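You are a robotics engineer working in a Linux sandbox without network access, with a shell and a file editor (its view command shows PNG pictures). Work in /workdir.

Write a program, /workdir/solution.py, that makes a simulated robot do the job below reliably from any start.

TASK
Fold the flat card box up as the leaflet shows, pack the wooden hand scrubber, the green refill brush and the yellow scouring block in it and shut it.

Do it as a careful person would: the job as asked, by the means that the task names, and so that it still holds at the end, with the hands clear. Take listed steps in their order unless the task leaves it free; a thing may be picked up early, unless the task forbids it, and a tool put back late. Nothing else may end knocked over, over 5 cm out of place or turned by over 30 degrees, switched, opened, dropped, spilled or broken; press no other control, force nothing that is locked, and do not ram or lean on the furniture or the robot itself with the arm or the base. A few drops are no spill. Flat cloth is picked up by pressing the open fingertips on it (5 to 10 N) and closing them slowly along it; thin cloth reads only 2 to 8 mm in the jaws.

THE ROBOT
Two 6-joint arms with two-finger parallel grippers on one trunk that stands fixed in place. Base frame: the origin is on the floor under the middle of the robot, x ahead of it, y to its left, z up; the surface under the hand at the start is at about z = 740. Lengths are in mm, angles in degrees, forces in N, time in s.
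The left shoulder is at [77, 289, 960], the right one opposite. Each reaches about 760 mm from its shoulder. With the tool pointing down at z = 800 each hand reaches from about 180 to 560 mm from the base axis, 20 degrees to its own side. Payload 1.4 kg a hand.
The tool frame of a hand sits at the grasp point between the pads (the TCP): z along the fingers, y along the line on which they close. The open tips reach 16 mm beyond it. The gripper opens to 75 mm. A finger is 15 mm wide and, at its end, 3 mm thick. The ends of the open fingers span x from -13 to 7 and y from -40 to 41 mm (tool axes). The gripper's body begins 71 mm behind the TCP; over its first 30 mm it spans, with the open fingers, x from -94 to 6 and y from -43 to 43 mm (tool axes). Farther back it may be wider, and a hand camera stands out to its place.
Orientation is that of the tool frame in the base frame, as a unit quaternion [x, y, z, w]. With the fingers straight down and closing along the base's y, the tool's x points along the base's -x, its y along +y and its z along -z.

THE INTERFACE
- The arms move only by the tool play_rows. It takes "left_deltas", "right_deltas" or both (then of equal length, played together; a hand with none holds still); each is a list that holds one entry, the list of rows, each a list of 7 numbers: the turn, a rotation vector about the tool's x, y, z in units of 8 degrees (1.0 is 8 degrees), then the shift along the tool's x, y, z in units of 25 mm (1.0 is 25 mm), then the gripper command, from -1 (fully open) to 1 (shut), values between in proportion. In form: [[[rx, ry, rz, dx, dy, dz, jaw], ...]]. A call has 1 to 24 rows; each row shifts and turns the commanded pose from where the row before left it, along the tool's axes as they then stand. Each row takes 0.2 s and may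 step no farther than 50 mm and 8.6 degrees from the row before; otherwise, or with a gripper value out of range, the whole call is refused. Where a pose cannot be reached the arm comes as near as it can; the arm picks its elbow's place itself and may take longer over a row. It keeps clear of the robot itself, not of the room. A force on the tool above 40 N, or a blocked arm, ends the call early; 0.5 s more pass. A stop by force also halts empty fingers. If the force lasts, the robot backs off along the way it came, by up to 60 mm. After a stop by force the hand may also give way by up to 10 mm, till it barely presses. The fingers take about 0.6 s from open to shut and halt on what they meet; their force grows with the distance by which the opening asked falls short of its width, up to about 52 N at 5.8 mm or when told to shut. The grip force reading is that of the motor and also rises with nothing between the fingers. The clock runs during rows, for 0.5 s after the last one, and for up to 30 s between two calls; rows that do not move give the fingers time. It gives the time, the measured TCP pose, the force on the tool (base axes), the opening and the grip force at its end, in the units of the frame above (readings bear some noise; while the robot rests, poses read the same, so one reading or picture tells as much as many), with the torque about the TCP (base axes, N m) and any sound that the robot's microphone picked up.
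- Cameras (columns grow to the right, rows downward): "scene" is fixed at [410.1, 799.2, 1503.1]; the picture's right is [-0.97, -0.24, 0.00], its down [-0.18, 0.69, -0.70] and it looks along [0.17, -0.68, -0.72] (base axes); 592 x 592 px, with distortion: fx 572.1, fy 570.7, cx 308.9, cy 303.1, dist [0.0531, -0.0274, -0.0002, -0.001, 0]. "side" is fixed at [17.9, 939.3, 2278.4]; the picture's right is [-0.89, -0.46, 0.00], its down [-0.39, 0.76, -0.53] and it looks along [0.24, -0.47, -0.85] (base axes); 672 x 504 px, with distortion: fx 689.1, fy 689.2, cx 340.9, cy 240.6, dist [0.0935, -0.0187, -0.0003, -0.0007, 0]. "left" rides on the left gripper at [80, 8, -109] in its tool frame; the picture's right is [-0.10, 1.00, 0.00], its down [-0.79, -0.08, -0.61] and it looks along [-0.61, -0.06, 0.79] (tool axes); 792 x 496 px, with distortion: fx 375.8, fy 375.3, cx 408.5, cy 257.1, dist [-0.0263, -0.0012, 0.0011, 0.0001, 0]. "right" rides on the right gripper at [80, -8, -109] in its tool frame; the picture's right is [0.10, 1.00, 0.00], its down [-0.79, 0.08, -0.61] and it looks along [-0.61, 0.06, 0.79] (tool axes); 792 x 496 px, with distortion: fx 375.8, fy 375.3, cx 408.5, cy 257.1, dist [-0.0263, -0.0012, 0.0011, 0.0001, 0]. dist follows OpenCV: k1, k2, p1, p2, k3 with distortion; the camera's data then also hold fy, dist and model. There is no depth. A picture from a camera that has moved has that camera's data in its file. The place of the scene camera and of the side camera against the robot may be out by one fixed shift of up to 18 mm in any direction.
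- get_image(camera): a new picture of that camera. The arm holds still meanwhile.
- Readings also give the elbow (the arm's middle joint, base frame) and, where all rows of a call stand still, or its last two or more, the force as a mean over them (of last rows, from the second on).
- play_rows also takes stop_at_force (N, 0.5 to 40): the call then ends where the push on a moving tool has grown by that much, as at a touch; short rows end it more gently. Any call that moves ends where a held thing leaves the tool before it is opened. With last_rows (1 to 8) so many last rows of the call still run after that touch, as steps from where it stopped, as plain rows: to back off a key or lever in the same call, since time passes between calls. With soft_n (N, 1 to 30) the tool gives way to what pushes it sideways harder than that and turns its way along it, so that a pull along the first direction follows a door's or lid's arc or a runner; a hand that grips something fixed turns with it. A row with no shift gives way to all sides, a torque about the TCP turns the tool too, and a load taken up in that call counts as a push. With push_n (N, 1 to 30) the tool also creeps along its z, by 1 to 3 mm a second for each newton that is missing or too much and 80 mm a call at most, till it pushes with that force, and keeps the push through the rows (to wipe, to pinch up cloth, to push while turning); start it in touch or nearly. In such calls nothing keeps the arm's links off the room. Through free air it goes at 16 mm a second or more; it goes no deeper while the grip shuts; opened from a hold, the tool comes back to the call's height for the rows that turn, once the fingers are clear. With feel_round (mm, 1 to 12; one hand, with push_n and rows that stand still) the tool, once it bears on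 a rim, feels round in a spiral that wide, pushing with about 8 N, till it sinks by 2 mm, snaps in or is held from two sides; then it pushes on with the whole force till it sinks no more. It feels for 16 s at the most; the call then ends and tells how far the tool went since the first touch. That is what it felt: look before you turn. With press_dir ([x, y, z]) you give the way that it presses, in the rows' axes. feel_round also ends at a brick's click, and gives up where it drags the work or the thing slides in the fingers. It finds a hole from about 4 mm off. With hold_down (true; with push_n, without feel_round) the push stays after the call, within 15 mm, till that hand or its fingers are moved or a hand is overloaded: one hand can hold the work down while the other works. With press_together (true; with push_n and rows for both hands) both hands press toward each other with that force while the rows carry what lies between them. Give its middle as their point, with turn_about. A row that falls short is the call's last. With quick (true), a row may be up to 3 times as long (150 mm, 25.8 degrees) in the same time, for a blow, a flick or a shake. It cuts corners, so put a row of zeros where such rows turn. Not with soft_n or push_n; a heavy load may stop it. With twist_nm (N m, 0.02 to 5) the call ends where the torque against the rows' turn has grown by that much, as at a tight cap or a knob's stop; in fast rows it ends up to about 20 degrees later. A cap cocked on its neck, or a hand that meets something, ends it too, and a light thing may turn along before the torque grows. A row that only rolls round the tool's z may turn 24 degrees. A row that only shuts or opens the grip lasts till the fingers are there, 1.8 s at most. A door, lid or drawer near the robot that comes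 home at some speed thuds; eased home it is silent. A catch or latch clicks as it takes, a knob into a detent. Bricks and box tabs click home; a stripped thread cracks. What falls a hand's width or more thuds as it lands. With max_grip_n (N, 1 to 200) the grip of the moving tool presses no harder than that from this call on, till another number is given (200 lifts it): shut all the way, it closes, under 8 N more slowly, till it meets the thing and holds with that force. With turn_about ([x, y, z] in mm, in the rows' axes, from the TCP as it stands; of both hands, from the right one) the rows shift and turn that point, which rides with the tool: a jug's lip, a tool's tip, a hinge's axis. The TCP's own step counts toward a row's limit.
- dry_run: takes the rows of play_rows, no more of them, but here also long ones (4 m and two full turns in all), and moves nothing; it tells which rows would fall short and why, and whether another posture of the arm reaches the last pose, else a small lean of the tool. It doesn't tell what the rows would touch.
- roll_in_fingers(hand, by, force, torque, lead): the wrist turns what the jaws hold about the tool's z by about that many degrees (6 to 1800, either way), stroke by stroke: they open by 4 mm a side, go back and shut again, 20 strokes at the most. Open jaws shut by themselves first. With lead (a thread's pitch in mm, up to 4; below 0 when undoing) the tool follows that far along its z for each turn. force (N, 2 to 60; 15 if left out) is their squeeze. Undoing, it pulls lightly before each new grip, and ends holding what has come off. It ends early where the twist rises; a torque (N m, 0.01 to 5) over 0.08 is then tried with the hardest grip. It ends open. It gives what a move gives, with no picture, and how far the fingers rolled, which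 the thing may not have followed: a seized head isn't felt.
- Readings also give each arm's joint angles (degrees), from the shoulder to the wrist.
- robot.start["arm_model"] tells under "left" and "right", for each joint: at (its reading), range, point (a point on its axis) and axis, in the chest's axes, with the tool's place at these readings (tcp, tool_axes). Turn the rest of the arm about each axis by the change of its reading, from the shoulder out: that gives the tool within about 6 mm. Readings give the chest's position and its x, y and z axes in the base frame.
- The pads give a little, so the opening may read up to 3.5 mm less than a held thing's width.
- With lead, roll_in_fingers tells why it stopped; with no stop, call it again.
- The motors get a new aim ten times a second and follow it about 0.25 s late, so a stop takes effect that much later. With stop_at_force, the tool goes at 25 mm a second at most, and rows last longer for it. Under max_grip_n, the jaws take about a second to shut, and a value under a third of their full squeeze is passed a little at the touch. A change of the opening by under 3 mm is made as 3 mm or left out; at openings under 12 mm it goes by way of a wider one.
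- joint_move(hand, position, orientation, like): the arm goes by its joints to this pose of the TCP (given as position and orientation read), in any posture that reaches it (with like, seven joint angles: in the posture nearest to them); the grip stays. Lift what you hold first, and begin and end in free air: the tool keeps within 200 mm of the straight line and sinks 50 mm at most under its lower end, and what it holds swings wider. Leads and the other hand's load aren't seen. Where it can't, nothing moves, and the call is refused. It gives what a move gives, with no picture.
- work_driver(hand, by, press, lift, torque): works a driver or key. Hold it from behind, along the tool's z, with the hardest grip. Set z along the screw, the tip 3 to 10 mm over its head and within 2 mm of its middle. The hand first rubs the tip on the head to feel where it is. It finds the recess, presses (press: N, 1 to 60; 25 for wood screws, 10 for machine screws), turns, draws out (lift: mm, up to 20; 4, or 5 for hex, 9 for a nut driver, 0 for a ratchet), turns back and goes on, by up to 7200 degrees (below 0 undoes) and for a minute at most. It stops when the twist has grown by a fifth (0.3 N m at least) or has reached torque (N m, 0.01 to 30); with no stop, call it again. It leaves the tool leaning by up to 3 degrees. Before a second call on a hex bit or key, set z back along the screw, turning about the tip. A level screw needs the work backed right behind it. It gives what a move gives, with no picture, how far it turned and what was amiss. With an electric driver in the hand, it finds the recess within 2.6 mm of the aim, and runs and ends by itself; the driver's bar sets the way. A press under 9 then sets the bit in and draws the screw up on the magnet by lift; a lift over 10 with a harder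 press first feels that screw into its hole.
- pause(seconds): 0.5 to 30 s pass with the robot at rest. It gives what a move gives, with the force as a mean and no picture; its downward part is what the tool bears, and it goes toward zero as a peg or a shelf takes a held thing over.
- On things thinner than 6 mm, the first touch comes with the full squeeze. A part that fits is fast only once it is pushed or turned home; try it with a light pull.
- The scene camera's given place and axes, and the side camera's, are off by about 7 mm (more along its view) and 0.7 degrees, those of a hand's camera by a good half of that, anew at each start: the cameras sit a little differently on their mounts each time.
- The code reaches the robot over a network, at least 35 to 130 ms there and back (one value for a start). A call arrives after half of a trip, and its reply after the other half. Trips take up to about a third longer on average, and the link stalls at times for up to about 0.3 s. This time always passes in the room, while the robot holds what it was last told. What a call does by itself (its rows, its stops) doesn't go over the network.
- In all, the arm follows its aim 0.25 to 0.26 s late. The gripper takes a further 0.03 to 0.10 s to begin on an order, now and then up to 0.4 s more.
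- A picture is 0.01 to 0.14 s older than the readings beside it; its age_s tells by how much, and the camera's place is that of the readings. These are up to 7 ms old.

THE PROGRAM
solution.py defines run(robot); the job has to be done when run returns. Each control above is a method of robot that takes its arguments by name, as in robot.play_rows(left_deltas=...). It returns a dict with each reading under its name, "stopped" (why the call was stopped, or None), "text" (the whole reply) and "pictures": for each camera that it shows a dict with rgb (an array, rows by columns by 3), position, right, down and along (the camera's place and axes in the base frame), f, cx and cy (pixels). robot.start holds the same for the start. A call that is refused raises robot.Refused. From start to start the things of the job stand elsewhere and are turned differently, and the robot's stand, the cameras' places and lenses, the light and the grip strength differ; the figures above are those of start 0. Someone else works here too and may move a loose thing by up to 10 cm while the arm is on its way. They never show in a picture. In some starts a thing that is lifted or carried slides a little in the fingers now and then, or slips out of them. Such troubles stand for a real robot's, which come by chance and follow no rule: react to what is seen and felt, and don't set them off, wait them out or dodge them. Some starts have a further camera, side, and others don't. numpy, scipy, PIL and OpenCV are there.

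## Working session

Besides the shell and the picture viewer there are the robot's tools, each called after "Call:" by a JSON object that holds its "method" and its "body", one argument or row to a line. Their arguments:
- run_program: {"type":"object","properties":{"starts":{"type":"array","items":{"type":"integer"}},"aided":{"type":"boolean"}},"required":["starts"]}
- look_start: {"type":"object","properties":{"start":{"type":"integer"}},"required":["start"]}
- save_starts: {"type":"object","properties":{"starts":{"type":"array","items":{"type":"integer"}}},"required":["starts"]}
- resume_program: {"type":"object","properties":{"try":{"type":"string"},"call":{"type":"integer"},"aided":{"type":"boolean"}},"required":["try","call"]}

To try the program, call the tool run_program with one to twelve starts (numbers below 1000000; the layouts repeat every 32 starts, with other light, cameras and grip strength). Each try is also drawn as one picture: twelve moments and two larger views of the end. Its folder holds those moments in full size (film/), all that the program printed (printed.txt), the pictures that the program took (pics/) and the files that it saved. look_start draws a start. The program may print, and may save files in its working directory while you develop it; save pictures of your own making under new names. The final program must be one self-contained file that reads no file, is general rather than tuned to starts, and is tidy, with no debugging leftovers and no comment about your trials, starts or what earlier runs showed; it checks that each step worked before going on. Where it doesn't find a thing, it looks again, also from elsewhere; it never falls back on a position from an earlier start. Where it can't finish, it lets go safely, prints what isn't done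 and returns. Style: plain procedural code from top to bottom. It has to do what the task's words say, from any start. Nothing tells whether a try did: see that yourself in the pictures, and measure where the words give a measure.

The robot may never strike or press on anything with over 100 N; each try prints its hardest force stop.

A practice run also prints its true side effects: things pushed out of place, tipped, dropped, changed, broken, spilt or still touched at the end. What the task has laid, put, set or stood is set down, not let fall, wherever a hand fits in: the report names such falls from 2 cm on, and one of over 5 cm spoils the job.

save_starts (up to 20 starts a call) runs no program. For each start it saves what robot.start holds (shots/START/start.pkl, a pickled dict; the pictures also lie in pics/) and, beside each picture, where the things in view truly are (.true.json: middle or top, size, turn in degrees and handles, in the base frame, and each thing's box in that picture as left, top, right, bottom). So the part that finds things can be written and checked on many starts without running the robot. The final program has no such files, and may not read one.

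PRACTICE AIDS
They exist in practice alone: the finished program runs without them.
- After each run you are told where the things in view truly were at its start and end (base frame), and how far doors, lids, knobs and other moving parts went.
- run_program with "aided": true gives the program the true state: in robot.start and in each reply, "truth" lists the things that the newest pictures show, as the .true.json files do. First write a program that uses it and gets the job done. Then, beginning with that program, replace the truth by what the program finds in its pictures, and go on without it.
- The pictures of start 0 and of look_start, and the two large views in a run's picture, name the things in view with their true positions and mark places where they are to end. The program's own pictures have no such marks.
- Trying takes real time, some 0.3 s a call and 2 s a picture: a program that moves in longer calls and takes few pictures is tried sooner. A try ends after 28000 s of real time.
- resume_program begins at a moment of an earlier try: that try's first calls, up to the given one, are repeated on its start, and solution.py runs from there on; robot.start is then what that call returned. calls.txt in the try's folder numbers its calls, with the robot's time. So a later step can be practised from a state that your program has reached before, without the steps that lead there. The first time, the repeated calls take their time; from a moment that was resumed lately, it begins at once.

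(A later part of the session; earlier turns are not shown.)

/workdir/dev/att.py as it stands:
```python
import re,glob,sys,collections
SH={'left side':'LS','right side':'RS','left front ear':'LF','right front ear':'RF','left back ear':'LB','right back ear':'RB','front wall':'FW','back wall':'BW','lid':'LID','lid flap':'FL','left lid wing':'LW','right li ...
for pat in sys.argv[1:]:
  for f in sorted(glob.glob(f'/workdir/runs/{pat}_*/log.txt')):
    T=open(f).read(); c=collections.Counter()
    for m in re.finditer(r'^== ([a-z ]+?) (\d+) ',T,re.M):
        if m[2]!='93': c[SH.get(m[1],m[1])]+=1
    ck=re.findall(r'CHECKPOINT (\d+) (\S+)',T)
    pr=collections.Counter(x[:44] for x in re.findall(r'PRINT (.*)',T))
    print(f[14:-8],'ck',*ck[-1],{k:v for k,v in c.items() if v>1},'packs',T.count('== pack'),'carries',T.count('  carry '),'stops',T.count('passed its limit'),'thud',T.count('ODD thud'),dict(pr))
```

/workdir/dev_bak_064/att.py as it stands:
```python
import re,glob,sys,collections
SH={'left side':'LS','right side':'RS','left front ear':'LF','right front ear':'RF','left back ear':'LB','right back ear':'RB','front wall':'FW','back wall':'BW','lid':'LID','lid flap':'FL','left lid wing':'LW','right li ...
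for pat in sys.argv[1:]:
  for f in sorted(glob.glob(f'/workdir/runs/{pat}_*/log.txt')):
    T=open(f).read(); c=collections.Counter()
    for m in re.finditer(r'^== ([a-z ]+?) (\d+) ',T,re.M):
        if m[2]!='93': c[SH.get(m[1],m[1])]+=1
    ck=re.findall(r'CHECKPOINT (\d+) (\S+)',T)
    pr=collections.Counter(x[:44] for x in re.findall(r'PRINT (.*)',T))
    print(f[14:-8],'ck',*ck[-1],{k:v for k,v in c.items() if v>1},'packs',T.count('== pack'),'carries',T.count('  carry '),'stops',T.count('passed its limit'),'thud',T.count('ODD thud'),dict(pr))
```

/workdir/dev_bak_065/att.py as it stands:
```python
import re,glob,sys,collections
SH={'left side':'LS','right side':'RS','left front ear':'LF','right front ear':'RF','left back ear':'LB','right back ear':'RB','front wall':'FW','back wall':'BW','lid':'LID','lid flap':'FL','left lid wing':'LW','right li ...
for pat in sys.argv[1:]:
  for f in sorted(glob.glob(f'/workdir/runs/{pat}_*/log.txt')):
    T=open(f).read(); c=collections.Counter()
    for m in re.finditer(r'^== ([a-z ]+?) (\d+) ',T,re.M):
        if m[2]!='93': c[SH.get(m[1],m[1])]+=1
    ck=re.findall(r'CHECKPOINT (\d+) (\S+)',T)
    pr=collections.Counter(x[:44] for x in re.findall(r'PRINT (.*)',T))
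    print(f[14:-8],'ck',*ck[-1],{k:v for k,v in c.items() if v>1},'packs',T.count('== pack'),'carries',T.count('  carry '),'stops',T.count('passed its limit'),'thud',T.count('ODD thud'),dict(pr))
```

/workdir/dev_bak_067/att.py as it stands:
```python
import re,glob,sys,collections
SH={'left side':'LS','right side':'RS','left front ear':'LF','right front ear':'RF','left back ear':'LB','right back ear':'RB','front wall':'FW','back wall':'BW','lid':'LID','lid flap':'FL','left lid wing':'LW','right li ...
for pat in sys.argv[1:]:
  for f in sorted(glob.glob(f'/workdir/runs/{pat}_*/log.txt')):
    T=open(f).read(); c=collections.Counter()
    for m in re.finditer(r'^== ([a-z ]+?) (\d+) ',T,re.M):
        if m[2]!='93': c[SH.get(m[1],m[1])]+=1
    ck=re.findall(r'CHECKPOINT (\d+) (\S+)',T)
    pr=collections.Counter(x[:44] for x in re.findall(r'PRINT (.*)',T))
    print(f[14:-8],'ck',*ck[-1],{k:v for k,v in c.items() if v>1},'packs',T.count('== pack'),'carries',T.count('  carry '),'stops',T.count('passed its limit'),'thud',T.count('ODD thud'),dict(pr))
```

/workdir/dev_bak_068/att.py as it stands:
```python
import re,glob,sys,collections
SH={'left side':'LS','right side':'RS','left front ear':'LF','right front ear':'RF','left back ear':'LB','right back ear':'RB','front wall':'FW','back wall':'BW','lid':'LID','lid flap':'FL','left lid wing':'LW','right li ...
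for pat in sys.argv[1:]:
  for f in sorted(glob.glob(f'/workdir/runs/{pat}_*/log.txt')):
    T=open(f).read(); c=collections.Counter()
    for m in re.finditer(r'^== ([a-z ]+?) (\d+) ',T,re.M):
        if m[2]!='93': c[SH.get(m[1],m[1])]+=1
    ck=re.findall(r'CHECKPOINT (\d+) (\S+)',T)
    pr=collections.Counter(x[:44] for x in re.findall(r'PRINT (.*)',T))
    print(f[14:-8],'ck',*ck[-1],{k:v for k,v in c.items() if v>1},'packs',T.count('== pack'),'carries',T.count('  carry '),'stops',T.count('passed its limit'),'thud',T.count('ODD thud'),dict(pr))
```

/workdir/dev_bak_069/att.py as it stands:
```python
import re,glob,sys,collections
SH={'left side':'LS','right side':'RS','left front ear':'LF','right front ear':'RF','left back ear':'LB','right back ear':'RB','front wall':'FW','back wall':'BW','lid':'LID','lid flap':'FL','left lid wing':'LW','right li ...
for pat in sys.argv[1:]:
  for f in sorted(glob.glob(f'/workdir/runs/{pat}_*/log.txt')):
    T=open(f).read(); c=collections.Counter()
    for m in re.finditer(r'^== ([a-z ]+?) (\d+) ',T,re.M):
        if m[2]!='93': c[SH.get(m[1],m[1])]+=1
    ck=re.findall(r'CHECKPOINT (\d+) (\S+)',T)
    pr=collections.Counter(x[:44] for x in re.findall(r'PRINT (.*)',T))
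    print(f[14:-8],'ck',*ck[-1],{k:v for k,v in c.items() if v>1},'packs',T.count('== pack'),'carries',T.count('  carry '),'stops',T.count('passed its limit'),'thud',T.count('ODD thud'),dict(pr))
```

```bash
cd /workdir && python3 dev/att.py 070; grep -n "PRINT" runs/070_start337/log.txt runs/070_start344/log.txt
```

```text
070_start320 ck 10 1911.9 {'LS': 2, 'RS': 2, 'BW': 3} packs 3 carries 7 stops 0 thud 0 {}
070_start321 ck 10 1703.5 {'LS': 2, 'RS': 2} packs 4 carries 4 stops 0 thud 0 {'the green refill brush is no longer where it': 1}
070_start324 ck 10 1845.6 {'RS': 2, 'RW': 2} packs 3 carries 7 stops 0 thud 0 {}
070_start325 ck 10 1787.6 {'RS': 2, 'RW': 2} packs 4 carries 7 stops 1 thud 0 {'the right arm was held up': 1, 'the wooden hand scrubber is not to be seen a': 1}
070_start328 ck 10 2101.9 {'RS': 2, 'FW': 3, 'RW': 2} packs 3 carries 9 stops 1 thud 0 {'the left arm was held up': 1}
070_start334 ck 10 1743.8 {'LS': 3, 'RS': 2} packs 3 carries 6 stops 0 thud 0 {'the right hand is far off its path': 1}
070_start337 ck 6 1635.6 {'RS': 2, 'FW': 2} packs 0 carries 11 stops 0 thud 0 {'the box is not to be seen as it should be': 4, 'the box is not to be seen as it should be. N': 1}
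070_start340 ck 10 1784.2 {'LS': 2, 'RS': 2} packs 4 carries 6 stops 0 thud 0 {'the green refill brush has slipped from the ': 1}
070_start342 ck 10 1686.6 {'LS': 2, 'RS': 2} packs 3 carries 6 stops 0 thud 0 {}
070_start343 ck 10 1674.7 {'LS': 2, 'RS': 2} packs 3 carries 4 stops 0 thud 0 {}
070_start344 ck 8 1702.7 {'LS': 2, 'RS': 2, 'FW': 2} packs 2 carries 7 stops 0 thud 0 {'the wooden hand scrubber was not found': 18, 'the wooden hand scrubber could not be packed': 1}
070_start351 ck 10 1814.1 {'LS': 2, 'RS': 2} packs 4 carries 7 stops 0 thud 0 {}
runs/070_start337/log.txt:274:PRINT the box is not to be seen as it should be
runs/070_start337/log.txt:278:PRINT the box is not to be seen as it should be
runs/070_start337/log.txt:282:PRINT the box is not to be seen as it should be
runs/070_start337/log.txt:286:PRINT the box is not to be seen as it should be
runs/070_start337/log.txt:290:PRINT the box is not to be seen as it should be. Not done: laying the tray down, folding the flap in, packing, shutting the lid
runs/070_start344/log.txt:275:PRINT the wooden hand scrubber was not found
runs/070_start344/log.txt:288:PRINT the wooden hand scrubber was not found
runs/070_start344/log.txt:300:PRINT the wooden hand scrubber was not found
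runs/070_start344/log.txt:311:PRINT the wooden hand scrubber was not found
runs/070_start344/log.txt:324:PRINT the wooden hand scrubber was not found
runs/070_start344/log.txt:337:PRINT the wooden hand scrubber was not found
runs/070_start344/log.txt:349:PRINT the wooden hand scrubber was not found
runs/070_start344/log.txt:362:PRINT the wooden hand scrubber was not found
runs/070_start344/log.txt:375:PRINT the wooden hand scrubber was not found
runs/070_start344/log.txt:388:PRINT the wooden hand scrubber was not found
runs/070_start344/log.txt:401:PRINT the wooden hand scrubber was not found
runs/070_start344/log.txt:413:PRINT the wooden hand scrubber was not found
runs/070_start344/log.txt:425:PRINT the wooden hand scrubber was not found
runs/070_start344/log.txt:438:PRINT the wooden hand scrubber was not found
runs/070_start344/log.txt:450:PRINT the wooden hand scrubber was not found
runs/070_start344/log.txt:461:PRINT the wooden hand scrubber was not found
runs/070_start344/log.txt:474:PRINT the wooden hand scrubber was not found
runs/070_start344/log.txt:487:PRINT the wooden hand scrubber was not found
runs/070_start344/log.txt:489:PRINT the wooden hand scrubber could not be packed. Not done: packing, shutting the lid
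```

```bash
cd /workdir/dev && cat e_pack.py i_items.py k_main.py
```

```text
# ---------------------------------------------------------------- packing

CARRIED = shift(85 * UP)  # high enough for a thing that has slid down in the fingers to clear the walls


def in_box(lies):
    return (np.abs(apply(inv(blank_pose()), lies[:3, 3])[:2]) < (90, 68)).all()


def in_the_way(name):
    """Whether a thing in the box lies where a wing or the flap comes down."""
    X = apply(inv(blank_pose()) @ S[name], prism(*ITEMS[name][:2], 0, 20))
    return np.abs(X[:, 0]).max() > 83 or X[:, 1].min() < -50


def things_distance(points, but):
    """From the outlines of the other things."""
    least = 1e3
    for name, (length, width, *_) in ITEMS.items():
        if name != but:
            radius = width / 2 * (length == width)
            X = np.abs(apply(inv(S[name]), points)[..., :2]) - [length / 2 - radius, width / 2 - radius]
            least = np.minimum(least, norm(np.maximum(X, 0)) - radius)
    return least


def wide_gap(name, lies):
    return ITEMS[name][1] + (16 if in_box(lies) else 26)


def item_poses(name, lies, P):
    """The grasp, down on what the thing lies on, there and where it is to go, and the thing's pose there. The
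    parameters: the tool's lean along the thing and across it, its roll at either place, which for a thing that is
    not round is one of two, and how far toward an end it grips."""
    length, width, place, yaw = ITEMS[name]
    rolls = P[..., 2:4] if length == width else 180. * (np.abs(P[..., 2:4]) > 90)
    height = np.abs(P[..., 0]) / 11 + wide_gap(name, lies) / 2 * np.abs(sind(P[..., 1]))
    grasp = shift(vec(P[..., 4] * (length - width), 0, height)) @ ry(P[..., 0]) @ rx(P[..., 1]) @ DOWN @ shift(-TIP)
    packed = blank_pose() @ shift([*place, CARD]) @ rz(yaw + rolls[..., 1])
    return lies @ rz(rolls[..., 0]) @ grasp, packed @ grasp, packed


def plan_item(h, name, lies):
    gap = wide_gap(name, lies)

    def poses(P):
        take, put, _ = item_poses(name, lies, P)
        return np.concatenate([take, shift(35 * UP) @ take, CARRIED @ put, put], -3)

    def cost(P):
        take = item_poses(name, lies, P)[0]
        tips, elbow = apply(take, TIP + np.outer([-1, 1], [0, gap / 2 + 2, 0])), joints(h, take)[:, 2]
        return (((P / [80, 15, 1e4, 1e4, 1])**2).sum(1) + np.maximum(7 - things_distance(tips, name).min(1), 0) / 4
                + np.maximum(42 - elbow, 0) / 14)

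    P, value = plan_stroke(h, poses, [gap, gap, ITEMS[name][1], ITEMS[name][1] + 12], None, (-45, -12, -180, -180, -.55),
                           (45, 12, 180, 180, .55), cost, ['tray'])
    return value, h, P


def shove_poses(name, goal, P):
    """The shut fingertips behind a thing, and where they have pushed it to the goal. The parameters: leans and roll."""
    lies = S[name]
    way = (goal - lies[:3, 3]) / norm(goal - lies[:3, 3])
    half = (prism(*ITEMS[name][:2], 0, 20) @ lies[:3, :3].T @ way).max()
    behind = half + 12 + np.maximum(P[..., :2] @ way[:2], 0)[..., None] / 4
    points = np.concatenate([lies[:3, 3] - behind * way, goal - (behind - 10) * way], -2)
    return shift(points + 10 * UP) @ leaning(P) @ shift(-TIP)


def plan_shove(h, name, goal):
    P, value = plan_stroke(h, lambda P: shove_poses(name, goal, P), 0, None, (-55, -55, -180), (55, 55, 180),
                           lambda P: (norm(P[:, :2]) / 90)**2, ['tray'])
    return value, h, P


def shove(name, goal, h, P):
    start, end = shove_poses(name, goal, P[None])
    park(OTHER[h])
    travel(h, joints(h, stand_off(h, shift(25 * UP) @ start, 25)), 0)
    go(h, shift(25 * UP) @ start, exact=True)
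    go(h, start, exact=True)
    go(h, end, step=6)
    show('shoved', h, TIP, h)
    go(h, shift(35 * UP) @ between(end, start, .1))


def touch_down(h, T):
    """Lowers the hand till it bears on something. Gives its height over this pose."""
    go(h, shift(26 * UP) @ T, step=12, exact=True)
    go(h, shift(-7 * UP) @ T, step=4)
    height = (true_pose(h) - T)[2, 3]
    show('down %.1f gap %.1f' % (height, opening(h)), h)
    unload(h)
    return height


def check_grip(h, name):
    if opening(h) < 12:
        S['fallen'][name] = True
        S[name] = shift(apply(true_pose(h), TIP) * [1, 1, 0] + TABLE * UP)
        raise Setback(f'the {name} has slipped from the fingers')


def release(h, T):
    set_gap(h, opening(h) + 14)
    go(h, shift(70 * UP) @ T)


def take_hold(name, h, P):
    """Looks at the thing once more from close by and grips it low down. A grazing view tells little of how far off
    it lies. Later attempts are less particular."""
    length, width, *_ = ITEMS[name]
    particular = S['attempt'] % 4 < 2
    travel(h, joints(h, stand_off(h, item_poses(name, S[name], P)[0], 65)), 75)
    view = take_view(h)
    share, lies = spot_item(view, name, 25)
    debug('  glance at', name, round(share, 2), share and (lies - S[name])[:2, 3], share and turn_of(lies @ inv(S[name]))[2])
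    turned = 0
    if share > .55:
        turned = wrap(2 * turn_of(lies @ inv(S[name]))[2]) / 2 * (length != width)
        moved, ray = (lies - S[name])[:3, 3], (lies - view['pose'])[:3, 3]
        level = ray * [1, 1, 0] / norm(ray[:2])
        moved -= np.interp(-ray[2] / norm(ray), [.5, .75], [.8, 0]) * (moved @ level) * level
        debug('  grazing %.2f' % (-ray[2] / norm(ray)), moved)
        S[name] = shift(moved) @ S[name] @ rz(turned)
    if abs(turned) > 15 or share <= .55 and S['attempt'] % 4 < 3:
        raise Setback(f'the {name} is no longer where it was')
    take = item_poses(name, S[name], P)[0]
    if margin(joints(h, take)) < -2:
        raise Setback(f'the {name} is out of reach')
    set_gap(h, wide_gap(name, S[name]))
    if touch_down(h, take) > 11 and particular:
        raise Setback(f'a finger came down on the {name}')
    send(h, [S[h]['command']] * 10, [0], max_grip_n=25)
    show('grip %.1f' % opening(h), h)
    if abs(opening(h) - width) > (4.5 if particular else 14):
        raise Setback(f'the {name} is not between the fingers')


def pack(name, h, P):
    """Takes a thing to its place in the box; if that is not ready for it, it goes back where it lay."""
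    park(OTHER[h])
    take_hold(name, h, P)
    lies = S[name]
    take, put, _ = item_poses(name, lies, P)
    try:
        go(h, shift(30 * UP) @ take, step=10)
        check_grip(h, name)
        if not in_box(lies):
            travel(h, joints(h, CARRIED @ between(take, put, .3)))
            check_grip(h, name)
            approach(h, CARRIED @ put, 0, None)
            check_grip(h, name)
        _, put, S[name] = item_poses(name, lies, P)
        height = touch_down(h, put)
        check_grip(h, name)
        if height > 26:
            go(h, CARRIED @ put)
            raise Setback(f'the {name} could not be set down')
    except Setback:
        check_grip(h, name)
        travel(h, joints(h, shift(35 * UP) @ take))
        touch_down(h, take)
        release(h, take)
        S[name] = lies
        raise
    release(h, put)
    if name in S['fallen']:
        S['fallen'][name] = False
    S['vacant'] += [lies[:3, 3]] * (not in_box(lies))
    share, seen = spot_item(take_view(h), name, 25)
    show('packed %.2f %s' % (share, share and (seen - S[name])[:2, 3]), h, TIP)
    if share < .45 or norm((seen - S[name])[:2, 3]) > 15:
        raise Setback(f'the {name} is not to be seen at its place')


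def best_grasp(name, lies):
    return max((plan_item(h, name, lies) for h in HANDS), key=first)


def pack_next(name):
    """Works on a thing and tells whether it is packed. One that has fallen into the box, or is in the lid's way,
    is put right if the fingers get at it. One that no hand can take as it lies is first shoved to where another lay."""
    try:
        find_item(name)
    except Setback as setback:
        if not in_box(S[name]):
            raise
        print(f'{setback}; it was last over the box')
        return True
    value, h, P = best_grasp(name, S[name])
    debug('== pack', name, h, P, round(value, 2))
    if in_box(S[name]) and not ((S['fallen'].get(name) or in_the_way(name)) and value > GOOD and S['attempt'] < 4):
        return True
    ways = [goal - S[name][:3, 3] for goal in S['vacant'] if value < GOOD + .25 * min(S['attempt'], 2)]
    for way in sorted((way for way in ways if 30 < norm(way) < 220), key=norm):
        if best_grasp(name, shift(way) @ S[name])[0] > max(value + .3, -1.2):
            shoving, *how = max((plan_shove(h, name, S[name][:3, 3] + way) for h in HANDS), key=first)
            debug('  shove', how, round(shoving, 2))
            if shoving > poor():
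                shove(name, S[name][:3, 3] + way, *how)
                S[name] = shift(way) @ S[name]
                return False
    if value < poor():
        raise Setback(f'no hand can take the {name} into the box')
    pack(name, h, P)
    return True


# ---------------------------------------------------------------- finding the things to pack

def prism(length, width, bottom, top):
    """The corners of a block, or points round a disc where length and width are the same."""
    a = np.arange(0, 360, 20)
    plan = vec(cosd(a), sind(a)) if length == width else np.array([(1, 1), (1, -1), (-1, -1), (-1, 1)])
    return np.vstack([np.c_[plan * [length / 2, width / 2], np.full(len(plan), z)] for z in (bottom, top)])


ITEMS = {  # length, width, place and turn in the box
    'yellow scouring block': (75, 45, (-41, 10), 90),
    'green refill brush': (48, 48, (26, 33), 0),
    'wooden hand scrubber': (80, 32, (29, -20), 0)}
NEAR = 220  # how far from where it was last known a thing may have got


def bays(marks):
    """What the hulls of the large marked regions hold besides them."""
    hulls = np.zeros(marks.shape, np.uint8)
    for outline in cv2.findContours(np.uint8(marks), cv2.RETR_EXTERNAL, cv2.CHAIN_APPROX_SIMPLE)[0]:
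        if cv2.contourArea(outline) > 4000:
            cv2.fillConvexPoly(hulls, cv2.convexHull(outline), 1)
    return .9 * hulls * ~marks


def looks(view, name):
    """How far each pixel stands out as a thing does, the shape of that part, and how far off to look for it. Two
    things are yellow-green. The scrubber's bristles are dark on the tray and grey on card, and all of it is a gap in
    the tray's grey; after a fall it may show its pale back instead."""
    shown = view['open'] > .99

    def above(image):
        return (image - np.median(image[shown])) * shown

    def lighter(image):
        image = np.where(shown, image, np.median(image[shown]))
        return (image - cv2.medianBlur((image * 45).astype(np.uint8), 151) / 45) * shown

    green, bristles = above(view['tone']) / .15, prism(70, 24, 14, 20)
    if 'scrubber' not in name:
        yield green, prism(*ITEMS[name][:2], 0, 20), np.inf
        return
    yield -lighter(view['light']) / .4, bristles, np.inf
    if name in S:
        grey = -above(view['warm'] + view['tone']) / .13
        yield grey, bristles, NEAR
        yield bays(grey > .65) * shown * (green < .65), prism(78, 30, 0, 19), 25
    if name in S['fallen']:
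        yield lighter(view['light'] + view['warm']) / .2 * (green < .65), prism(77, 29, 16, 19), NEAR


def patches(view, name, within):
    """The shape looked for, and the pixels and the middle of each patch of about that size; patches are parted at
    their necks."""
    places = GRID[(norm(GRID - [430, 0, TABLE]) < 470) & (GRID[..., 0] < 760)]
    at, scale = pixels(view, places + 16 * UP), view['f'] / (view['pose'][2, 3] - TABLE)
    for contrast, corners, reach in looks(view, name):
        for level, neck in ((.65, 3 * scale), (.65, 10 * scale), (1, 3 * scale), (1.4, 3 * scale)):
            marks = np.uint8(binary_fill_holes(contrast > level))
            apart, labels = cv2.distanceTransformWithLabels(np.uint8(cv2.distanceTransform(marks, cv2.DIST_L2, 5) < neck), cv2.DIST_L2, 5)
            labels *= marks * (apart < 1.3 * neck)
            on_table = map_coordinates(labels, [at[..., 1], at[..., 0]], order=0)
            areas = np.bincount(on_table) * 25 / np.ptp(corners[:, :2], axis=0).prod()
            for label in np.flatnonzero((areas > .45) & (areas < 2.4)):
                middle = places[on_table == label].mean(0)
                if name not in S or norm((middle - S[name][:3, 3])[:2]) < min(reach, within):
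                    yield corners, *np.nonzero(labels == label), middle


def spot_item(view, name, within=np.inf):
    """How well the best patch of a view, or of those within this distance of where the thing was, has the thing's
    shape, and the thing's pose there. A patch far from where the thing was counts for less."""
    best = 0, None
    for corners, rows, columns, (x, y, _) in patches(view, name, within):
        origin = np.array([columns.min(), rows.min()]) - 30
        patch = np.zeros((np.ptp(rows) + 60, np.ptp(columns) + 60), np.uint8)
        patch[rows - origin[1], columns - origin[0]] = 1

        def poses(P):
            return shift(vec(P[..., 0], P[..., 1], TABLE + 4)) @ rz(P[..., 2])

        def overlap(outline):
            hull = cv2.convexHull(((outline - origin) * 16).astype(np.int32))
            drawn = cv2.fillConvexPoly(0 * patch, hull, 1, shift=4)
            return np.count_nonzero(drawn & patch) / np.count_nonzero(drawn | patch)

        P, share = search(lambda P: np.array([overlap(outline) for outline in pixels(view, apply(poses(P), corners))]),
                          (x - 8, y - 8, -100), (x + 8, y + 8, 100))
        whole = sample(view['open'], pixels(view, apply(poses(P), corners * 1.1))).min() > .99
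        strayed = max(norm(P[:2] - S[name][:2, 3]) - 120, 0) if name in S else 0
        best = max(best, ((share if whole else min(share, .6)) - strayed / 1500, poses(P)), key=first)
    return best


def find_item(name, views=()):
    """Finds a thing in these views, or else in new ones: of whatever looked like it, and of more and more of the
    table. One that has fallen may lie askew, so the likeliest patch near by will do. Gives the new views."""
    around = prism(130, 120, 0, 20)
    places = [(S[name][:3, 3] + around, (-15, 10, 0, 290))] if name in S else []
    places += [((440, -170, TABLE), (-15, 10, roll, 440)) for roll in (0, 70)]
    places += [((x, y, TABLE), (-15, 15, roll, 400)) for x, y, roll in ((580, -150, 0), (300, -200, -50), (430, 150, 0))]
    new, seen, likeliest = [], [], (.62, None)
    while True:
        share, pose = max((spot_item(view, name) for view in new[-1:] or views), key=first, default=(0, None))
        debug('spot', name, round(share, 2), share and pose[:2, 3])
        if share > .8:
            break
        if share and name in S['fallen'] and norm((pose - S[name])[:3, 3]) < NEAR:
            likeliest = max(likeliest, (share, pose), key=first)
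        if share > .45 and len(seen) < 4 and all(norm(pose[:3, 3] - place) > 30 for place in seen):
            seen.append(pose[:3, 3])
            places.insert(0, (seen[-1] + around, (-15, 10, 0, 330)))
        if not places:
            pose = likeliest[1]
            break
        travel('right', viewpoint('right', *places.pop(0), other_arm('right')), 0)
        new.append(take_view('right'))
    if pose is None:
        raise Setback(f'the {name} was not found')
    S[name] = pose
    return new


# ---------------------------------------------------------------- the job

def withdraw():
    """Takes the load off both hands, frees the fingers and backs them off."""
    for h in sorted(HANDS, key=lambda h: 'holds' in S[h]):
        S[h].pop('holds', None)
        try:
            unload(h)
            if opening(h) > 1:
                set_gap(h, min(opening(h) + 20, 75))
            if apply(true_pose(h), TIP)[2] < TABLE + 110 or clearance(h, S[h]['q'], opening(h)) < 30:
                back_off(h, 70)
        except Setback as setback:
            print(setback)


def recover(setback, chance=0):
    """Gets the hands clear after a setback and finds the box again."""
    print(setback)
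    withdraw()
    try:
        look(chance)
    except Setback as another:
        if chance == 3:
            raise
        recover(another, chance + 1)


def work(names, plan, act, goal, homes, done):
    """Works on these creases till done(name, tries) holds for each, looking after every stroke. Where the arms
    can't do any of them as the box lies, or keep failing there, it is moved toward a home; a crease that springs back
    is bent farther."""
    tries, attempts, goals = dict.fromkeys(names, 0), dict.fromkeys(names, 0), dict.fromkeys(names, goal)

    def choose():
        plans = []
        for name in left:
            plans += [(*plan(h, name, goals[name]), name) for h in HANDS]
            if max(plans, key=first)[0] > GOOD:
                break
        return max(plans, key=first)

    for _ in range(2 * len(names) + 8):
        left = sorted((name for name in names if not done(name, tries[name])), key=attempts.get)
        if not left:
            return
        name, S['attempt'] = left[0], attempts[left[0]]
        try:
            value, *how, name = choose()
            stuck = attempts[name] in (3, 6)
            if value < GOOD or stuck:
                debug('  in place', name, round(value, 2))
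                relocate(homes, lambda: choose()[0], None if stuck else value)
                value, *how, name = choose()
            if value < poor():
                raise Setback(f'the {name} is out of reach')
            debug('==', name, goals[name], *[a for a in how if np.size(a) < 9], round(value, 2))
            S['attempt'] = attempts[name]
            act(name, goals[name], *how)
            tries[name] += 1
            S['doubted'] = 0
            look()
            if goal > 100 and S['box'][name] > 60:
                goals[name] = min(goals[name] + 6, 171)
        except Setback as setback:
            recover(setback)
        attempts[name] += 1
    if not all(done(name, tries[name]) for name in left):
        raise Setback(f'the {" and the ".join(left)} could not be folded')


def reaches(angle, leeway=4):
    """The test that a crease has got so far; one that springs back each time is let off a little."""
    return lambda name, tries: S['box'][name] > angle - leeway * min(max(tries - 1, 0), 3)


def pack_all():
    """Takes the things in turn, the handiest first. After a setback the box is looked for, and brought back if it has
    been moved."""
    attempts = dict.fromkeys(ITEMS, 0)
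    for _ in range(20):
        name = min(attempts, key=lambda name: attempts[name] - 3 * in_box(S[name]) + 1.5 * (best_grasp(name, S[name])[0] < GOOD))
        S['attempt'] = attempts[name]
        attempts[name] += 1
        try:
            if pack_next(name):
                del attempts[name]
        except Setback as setback:
            recover(setback)
            if max(plan_shut(h)[0] for h in HANDS) < GOOD:
                work(['lid'], plan_shut, lambda *_: None, 0, LID_HOME, lambda _, tries: tries)
        if not attempts:
            S['packed'] = True
            return
    raise Setback(f'the {" and the ".join(attempts)} could not be packed')


EAR_HOME, FRONT_HOME, TIP_HOME = [(405, 100, -95)], [(380, 100, 0)], [(390, 110, -35)]  # where both arms work best
WING_HOME, LID_HOME = [(290, 110, -100), (530, 220, 90)], [(390, 110, -8)]
STEPS = [
    ('folding the sides up', lambda: work(SIDES, plan_side, fold_side, 151, EAR_HOME, reaches(78))),
    ('folding the ears in', lambda: work(EARS, plan_ear, fold_ear, 160, EAR_HOME, reaches(72))),
    ('setting the sides upright', lambda: work(SIDES, plan_upright, set_upright, 0, EAR_HOME, lambda name, tries: tries or S['box'][name] > 86)),
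    ('rolling the front wall', lambda: work(['front wall'], plan_front, fold_front, 0, FRONT_HOME, lambda *_: S['seated'])),
    ('folding the back wall', lambda: work(['back wall'], plan_tipping, tip_tray, 0, TIP_HOME, lambda *_: S['box']['tip'] > 20)),
    ('folding the wings in', lambda: work(WINGS, plan_side, fold_side, 167, WING_HOME, reaches(88, 1))),
    ('laying the tray down', lambda: work(['base'], plan_lowering, lower_tray, 0, LID_HOME, lambda *_: not S['box']['tip'])),
    ('folding the flap in', lambda: work(['lid flap'], plan_flap, fold_flap, 0, LID_HOME, creased)),
    ('packing', pack_all),
    ('shutting the lid', lambda: work(['lid'], plan_shut, shut_lid, 0, LID_HOME, is_shut))]


def run(robot):
    done = 0
    try:
        start_up(robot)
        for _, step in STEPS:
            step()
            done += 1
    except (Setback, robot.Refused) as setback:
        print(f'{setback}. Not done:', ', '.join(name for name, _ in STEPS[done:]))
        withdraw()
```

View /workdir/runs/070_start344/film.png

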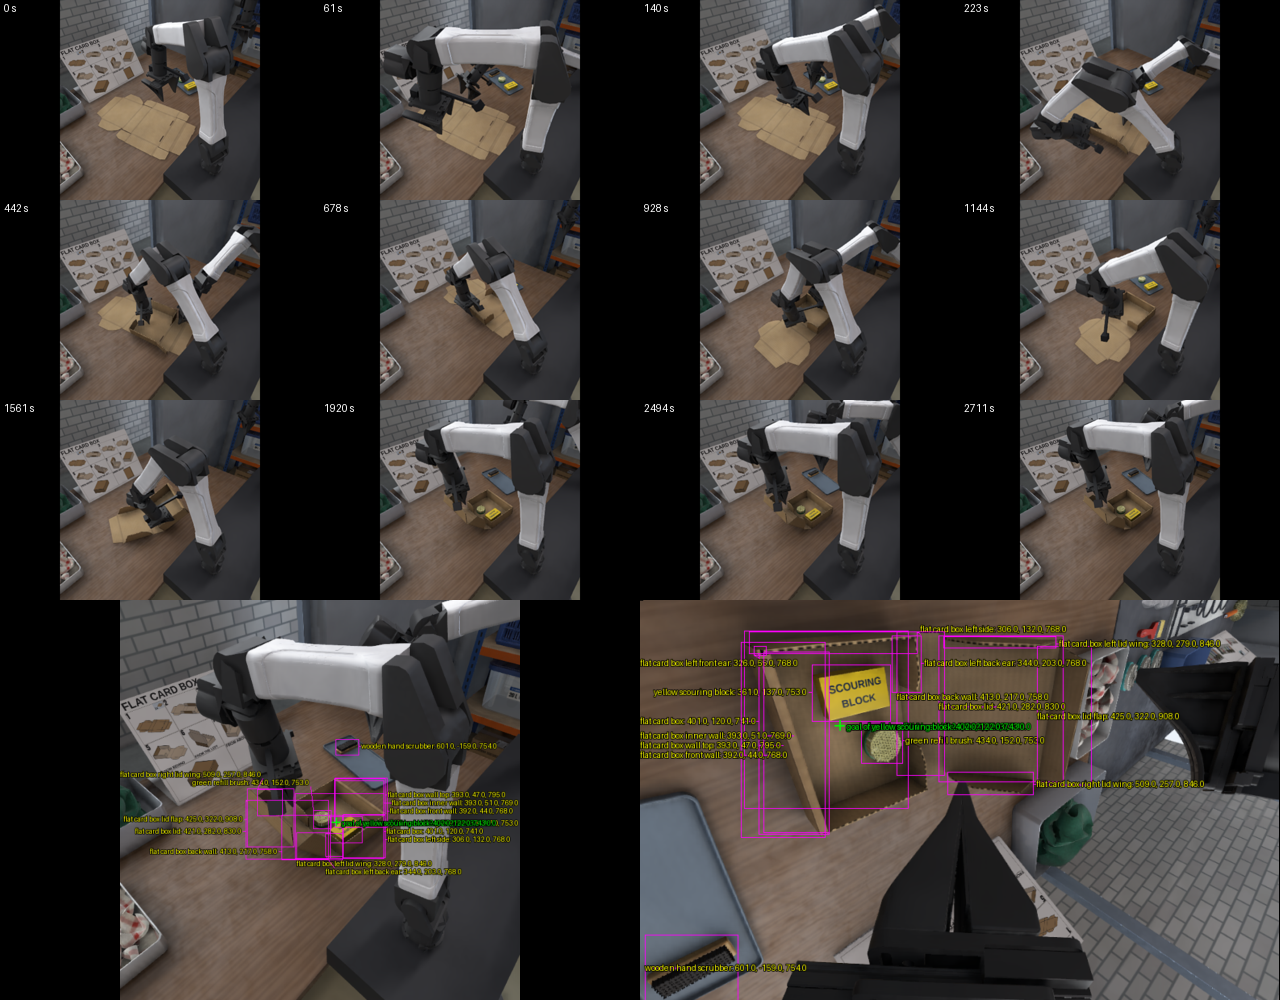

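```bash
cd /workdir && sed -n 1,30p runs/070_start344/log.txt | cut -c1-200; echo ...; sed -n 235,315p runs/070_start344/log.txt | cut -c1-220; ls runs/070_start344 | head -30; ls runs/070_start344/pics | wc -l; cat dev/pk.py; cat dev/vlib.py
```

```text
blank 312 [399, 232, -76]
  cal view left 121 132 [1.4 0.7 0.4 0.2 0.3 0.1] mount 1.0
  cal view left 29 34 [2.3 4.1 1.9 1.3 0.9 0.5] mount 1.0
  cal view left 51 64 [1.9 0.9 0.7 0.3 0.6 0.3] mount 0.98
  cal view right 133 138 [1.2 1.1 0.9 0.2 0.3 0.1] mount 0.97
  cal view right 81 88 [1.9 1.2 1.5 0.4 0.5 0.1] mount 0.92
  cal view right 72 75 [1.1 0.7 2.1 0.3 0.4 0.2] mount 1.0
  cal view right 100 104 [0.9 1.  1.2 0.2 0.2 0.1] mount 0.92
  cal view right 100 100 [2.  0.8 0.9 0.2 0.5 0.2] mount 0.83
  cal view right 106 119 [0.9 0.4 0.5 0.2 0.2 0.2] mount 1.0
  cal view right 132 137 [0.5 0.5 0.2 0.1 0.1 0.1] mount 0.95
  cal view left 99 101 [1.3 1.1 1.4 0.2 0.3 0.1] mount 1.0
  cal view left 84 89 [0.8 0.7 0.3 0.3 0.2 0.1] mount 0.98
  cal view left 73 90 [1.  1.7 1.3 0.2 0.3 0.2] mount 1.0
  cal view left 109 114 [1.3 0.5 0.5 0.2 0.2 0.1] mount 0.82
cal [-0.3  0.2  0.6  2.7 -0.4 -1.1  4.1 -2.1  2.2 -1.3 -0.8  1.7] [-0.2  0.1  0.5  1.6  1.4 -2.1 -4.1  2.1 -0.1 -0.1 -0.2  1.1] 13 [1.6 4.7 0.8 1.7 1.5 0.8 2.5 1.2 1.2 1.6 3.8 0.9 1.9]
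spot yellow scouring block 0 0
spot yellow scouring block 0.96 [ 411.9 -129.1]
spot green refill brush 0.6 [ 493.1 -146.1]
spot green refill brush 0.93 [ 497.3 -147.6]
spot wooden hand scrubber 0.65 [721.1 255.8]
spot wooden hand scrubber 0.24 [669.6 394.2]
spot wooden hand scrubber 0.85 [669.5 381.7]
edge 160.0
CHECKPOINT 0 134.1 real 162 cpu 21 ['244376', '196144']
== left side 151 left [ 7.7  0.1  0.8 -0.5 38.6  0.4] -0.7
  #1 glance right 108/114 at 381 245 -77 err [-9.9 -1.3 -0.4]
    holds tip [ 14.5 -46.7   7.1] F [ 3.  0. 25.]
  #2 glance left 66/84 at 380 243 -76 err [-10.7  -2.9   0.3]
    table tip [-154.1    4.6   -0.8] F [-0.  2.  9.]
...
  #115 glance left 56/57 at 391 114 -8 err [-10.3  -2.4  -0.1  -1.6]
 [1N 2.0] [1N 2.0]    led tip [-97.3   1.8  31.6] F [-2.  3.  2.]
  #116 look 0.92 at 393 116 -8 err [-9.6 -3.8 -0.2] LS=90 RS=90 LF=86(90) RF=85 LB=91(86) RB=90 FW=90 WT=84 IW=96 BW=33 LW=87(90) RW=96
CHECKPOINT 7 1628.0 real 2297 cpu 107 ['244376', '176456']
== lid flap 0 left [18.   0.6 28.   0.1] -0.62
  #117 glance right 69/100 at 395 115 -7 err [-7.9 -4.3  0. ]
    holds tip [14.1 14.1  6.7] F [-2. -2. 24.]
  #118 glance left 102/109 at 394 113 -8 err [-8.5 -5.8 -1.1]
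 [1N 2.0] [1N 2.0] [1N 2.0] [3N 2.0] [3N 2.0] [3N 2.0] [3N 2.0] [3N 2.0]    led tip [  3.6 152.7 190.1] F [3. 0. 0.]
  #119 look 0.95 at 393 116 -7 err [-8.2 -3.7 -0.3] LS=90 RS=90 LF=86(90) RF=85(90) LB=91(87) RB=90 FW=90 WT=84 IW=96 BW=35 LID=17(14) FL=45 LW=90 RW=95
CHECKPOINT 8 1702.7 real 2400 cpu 110 ['244376', '176456']
spot yellow scouring block 0 0
spot yellow scouring block 0.97 [ 414.  -130.8]
== pack yellow scouring block right [-12.8  -0.5 -54.1  53.2  -0. ] -0.03
  glance at yellow scouring block 0.97 [4.1 0.9] 1.6243242311734893
  grazing 0.79 [4.1 0.9 0. ]
    down -3.1 gap 71.0 tip [  55.1 -243.2    2.3] F [-1. -1.  7.]
    grip 44.5 tip [  52.8 -242.5    2.1] F [-1.  1.  6.]
  #120 glance right 49/51 at 393 118 -7 err [-8.6 -2.6  0.2]
    down -0.9 gap 44.5 tip [-42.4   7.4   3.6] F [-3. -7.  5.]
    packed 0.98 [-0.4  1.9] tip [-41.6   7.8  69.8] F [-0. -0. -2.]
spot green refill brush 0 0
spot green refill brush 0.93 [ 503.1 -146.7]
== pack green refill brush right [-24.7   0.7 -65.4  61.4   0. ] -0.1
  glance at green refill brush 0.91 [0.9 0.2] 27.24471933764151
  grazing 0.65 [0.6 0.1 0. ]
    down -3.7 gap 74.5 tip [ 142.2 -248.7    3.1] F [-1. -0.  5.]
    grip 47.5 tip [ 143.7 -250.8    2.7] F [-3. -1.  5.]
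  #121 glance right 50/68 at 393 118 -7 err [-8.6 -2.1  0.1]
    down -1.3 gap 47.5 tip [26.6 33.7  4.4] F [-1. -1.  3.]
    packed 0.90 [1.8 3. ] tip [27.4 36.3 72.4] F [ 2.  2. -2.]
spot wooden hand scrubber 0 0
spot wooden hand scrubber 0.57 [531.4 291.3]
spot wooden hand scrubber 0.69 [538.2 270.7]
spot wooden hand scrubber 0.59 [521.  303.5]
spot wooden hand scrubber 0.65 [ 580.4 -164.1]
spot wooden hand scrubber 0.64 [ 582.8 -165. ]
spot wooden hand scrubber 0.65 [ 583. -168.]
spot wooden hand scrubber 0.65 [ 575.2 -169.1]
spot wooden hand scrubber 0.66 [ 582.8 -158.1]
PRINT the wooden hand scrubber was not found
  #122 look 0.96 at 392 117 -7 err [-9.2 -3.3 -0.2] LS=90 RS=90 LF=86(90) RF=85 LB=91(87) RB=90 FW=90 WT=84 IW=96 BW=36 LID=16 FL=45 LW=89 RW=96
spot wooden hand scrubber 0 0
spot wooden hand scrubber 0.56 [528.9 275.6]
spot wooden hand scrubber 0.56 [473.7  48.8]
spot wooden hand scrubber 0.66 [ 587.1 -163.1]
spot wooden hand scrubber 0.61 [ 583.  -164.9]
spot wooden hand scrubber 0.49 [330.9 183.9]
spot wooden hand scrubber 0.51 [473.   51.6]
spot wooden hand scrubber 0.67 [ 581.5 -162.2]
spot wooden hand scrubber 0.63 [ 581.4 -164.8]
spot wooden hand scrubber 0.65 [ 575.2 -169. ]
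spot wooden hand scrubber 0.67 [ 584.1 -158. ]
PRINT the wooden hand scrubber was not found
  #123 look 0.92 at 392 118 -7 err [-9.9 -3.  -0.1] LS=90 RS=90 LF=86(90) RF=85 LB=91(87) RB=90 FW=90 WT=84 IW=96 BW=37 LID=15 FL=46 LW=90 RW=96
spot wooden hand scrubber 0 0
spot wooden hand scrubber 0.57 [533.2 279. ]
spot wooden hand scrubber 0.64 [540.2 271. ]
spot wooden hand scrubber 0.46 [472.6 166.6]
spot wooden hand scrubber 0.45 [489.6 164.5]
spot wooden hand scrubber 0.65 [ 580.6 -163.4]
spot wooden hand scrubber 0.61 [ 585.1 -163.9]
spot wooden hand scrubber 0.64 [ 583.9 -166.2]
spot wooden hand scrubber 0.66 [ 576.  -167.1]
spot wooden hand scrubber 0.66 [ 584. -158.]
PRINT the wooden hand scrubber was not found
  #124 look 0.93 at 392 117 -7 err [-9.5 -3.3 -0. ] LS=90 RS=90 LF=86(90) RF=85 LB=91(87) RB=90 FW=90 WT=84 IW=96 BW=37 LID=15 FL=46 LW=91 RW=96
spot wooden hand scrubber 0 0
spot wooden hand scrubber 0.56 [530.9 265.7]
spot wooden hand scrubber 0.64 [540.  265.9]
spot wooden hand scrubber 0.47 [514.3 289.2]
spot wooden hand scrubber 0.65 [ 581.3 -163.4]
spot wooden hand scrubber 0.62 [ 582.7 -165.4]
spot wooden hand scrubber 0.57 [ 583.5 -167.1]
spot wooden hand scrubber 0.65 [ 574.3 -168.4]
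spot wooden hand scrubber 0.66 [ 584.1 -157.8]
PRINT the wooden hand scrubber was not found
  #125 look 0.94 at 392 118 -7 err [-9.7 -2.6 -0. ] LS=90 RS=90 LF=86(90) RF=85 LB=91(87) RB=90 FW=90 WT=84 IW=96 BW=37 LID=15 FL=46 LW=90 RW=96
spot wooden hand scrubber 0 0
spot wooden hand scrubber 0.56 [530.4 269.6]
spot wooden hand scrubber 0.58 [535.8 270.1]
calls.txt
ck_0.pkl
ck_1.pkl
ck_2.pkl
ck_3.pkl
ck_4.pkl
ck_5.pkl
ck_6.pkl
ck_7.pkl
ck_8.pkl
film
film.png
log.txt
pics
printed.txt
s003_pried.png
s004_over.png
s008_pried.png
s009_over.png
s013_over.png
s017_over.png
s023_over.png
s029_over.png
s039_pried.png
s040_k4.png
s041_k5.png
s042_k6.png
s043_k7.png
s044_k8.png
s045_k9.png
756
# pk.py : the packing pictures of earlier tries as views
exec(open('/workdir/dev/off.py').read())
import glob,re,json,os
from vlib import truth
def pack_views(run):
    d='/workdir/runs/'+run; S.update(pickle.load(open(d+'/ck_8.pkl','rb')))
    S.setdefault('fallen',{}); L=open(d+'/log.txt').read(); t8=float(re.search(r'CHECKPOINT 8 (\S+)',L).group(1)); m=re.search(r'CHECKPOINT 9 (\S+)',L); t9=float(m.group(1)) if m else 1e9
    calls=[l.split() for l in open(d+'/calls.txt') if 'get_image' in l]
    F=sorted((f for f in glob.glob(d+'/pics/*.png') if not os.path.basename(f).startswith('000')),key=lambda f:int(os.path.basename(f).split('_')[0]))
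    F=[f for f,l in zip(F[::-1],calls[::-1]) if t8<float(l[1])<t9][::-1]
    for f in F:
        h=f.split('_')[-1][:-4]
        if h not in HANDS: continue
        pic=json.load(open(f[:-3]+'json')); pic['rgb']=cv2.imread(f)[...,::-1].copy()
        nominal=NOM[h]
        T=camera_pose(pic)@inv(nominal); S[h]['q']=ik(h,T); S[h]['load']=np.zeros(6); S[OTHER[h]]['q']=PARKED
        tip=apply(true_pose(h),TIP)
        S['reply']={k+'_finger_gap':75 if tip[2]<830 else 0 for k in HANDS}
        yield os.path.basename(f),dict(make_view(pic,true_pose(h)@S[h]['mount']),hand=h,tip=tip)
def START(d): return None
st=pickle.load(open('/workdir/shots/0/start.pkl','rb')); S['reply']=st
NOM={h:inv(read_pose(h))@camera_pose(st['pictures'][h]) for h in HANDS}
def item_overlay(v,name,pose,txt=''):
    im=(255*(v['rgb'][...,::-1]/255.)**.75).astype(np.uint8); im[v['open']<.5]//=2; im=np.ascontiguousarray(im)
    if pose is not None:
        hull=cv2.convexHull((pixels(v,apply(pose,prism(*ITEMS[name][:2],0,20)))*8).astype(np.int32)); cv2.polylines(im,[hull],True,(0,0,255),1,cv2.LINE_AA,3)
    cv2.putText(im,txt,(5,25),0,.8,(0,255,255),2); return im
import json,glob,pickle,numpy as np,cv2
def load(s): return pickle.load(open(f'/workdir/shots/{s}/start.pkl','rb'))
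def truth(s):
    T={}
    for f in glob.glob(f'/workdir/shots/{s}/pics/*.true.json'):
        for t in json.load(open(f))['things']: T[t['name']]=t
    return T
def boxpose(T):
    b=T['flat card box']; c=np.array(b['centre'][:2])
    P=[np.array(T['flat card box '+n][k][:2])-c for n in ['front wall','wall top','inner wall','back wall','lid','lid flap'] if 'flat card box '+n in T for k in ('pivot','centre')]
    u=np.linalg.svd(np.array(P))[2][0]
    y0=np.radians(b['yaw']); ey=np.array([-np.sin(y0),np.cos(y0)])
    if u@ey<0:u=-u
    return c[0],c[1],np.arctan2(-u[0],u[1])
def proj(p,X):
    R=np.array([p['right'],p['down'],p['along']])
    Y=(X-np.array(p['position']))@R.T
    x=Y[...,0]/Y[...,2];y=Y[...,1]/Y[...,2]
    k1,k2,p1,p2,k3=p.get('dist',[0]*5)
    r2=x*x+y*y; g=1+k1*r2+k2*r2*r2+k3*r2**3
    xd=x*g+2*p1*x*y+p2*(r2+2*x*x); yd=y*g+p1*(r2+2*y*y)+2*p2*x*y
    return np.stack([p['f']*xd+p['cx'],p.get('fy',p['f'])*yd+p['cy']],-1)
def rect(p,pose,xr=(-180,180),yr=(-220,350),k=2,z=743):
    xs=np.arange(xr[0],xr[1],1/k); ys=np.arange(yr[1],yr[0],-1/k)
    X,Y=np.meshgrid(xs,ys); c,s=np.cos(pose[2]),np.sin(pose[2])
    W=np.stack([pose[0]+c*X-s*Y,pose[1]+s*X+c*Y,np.full_like(X,z)],-1)
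    uv=proj(p,W).astype(np.float32)
    return cv2.remap(p['rgb'],uv[...,0],uv[...,1],cv2.INTER_CUBIC)
```

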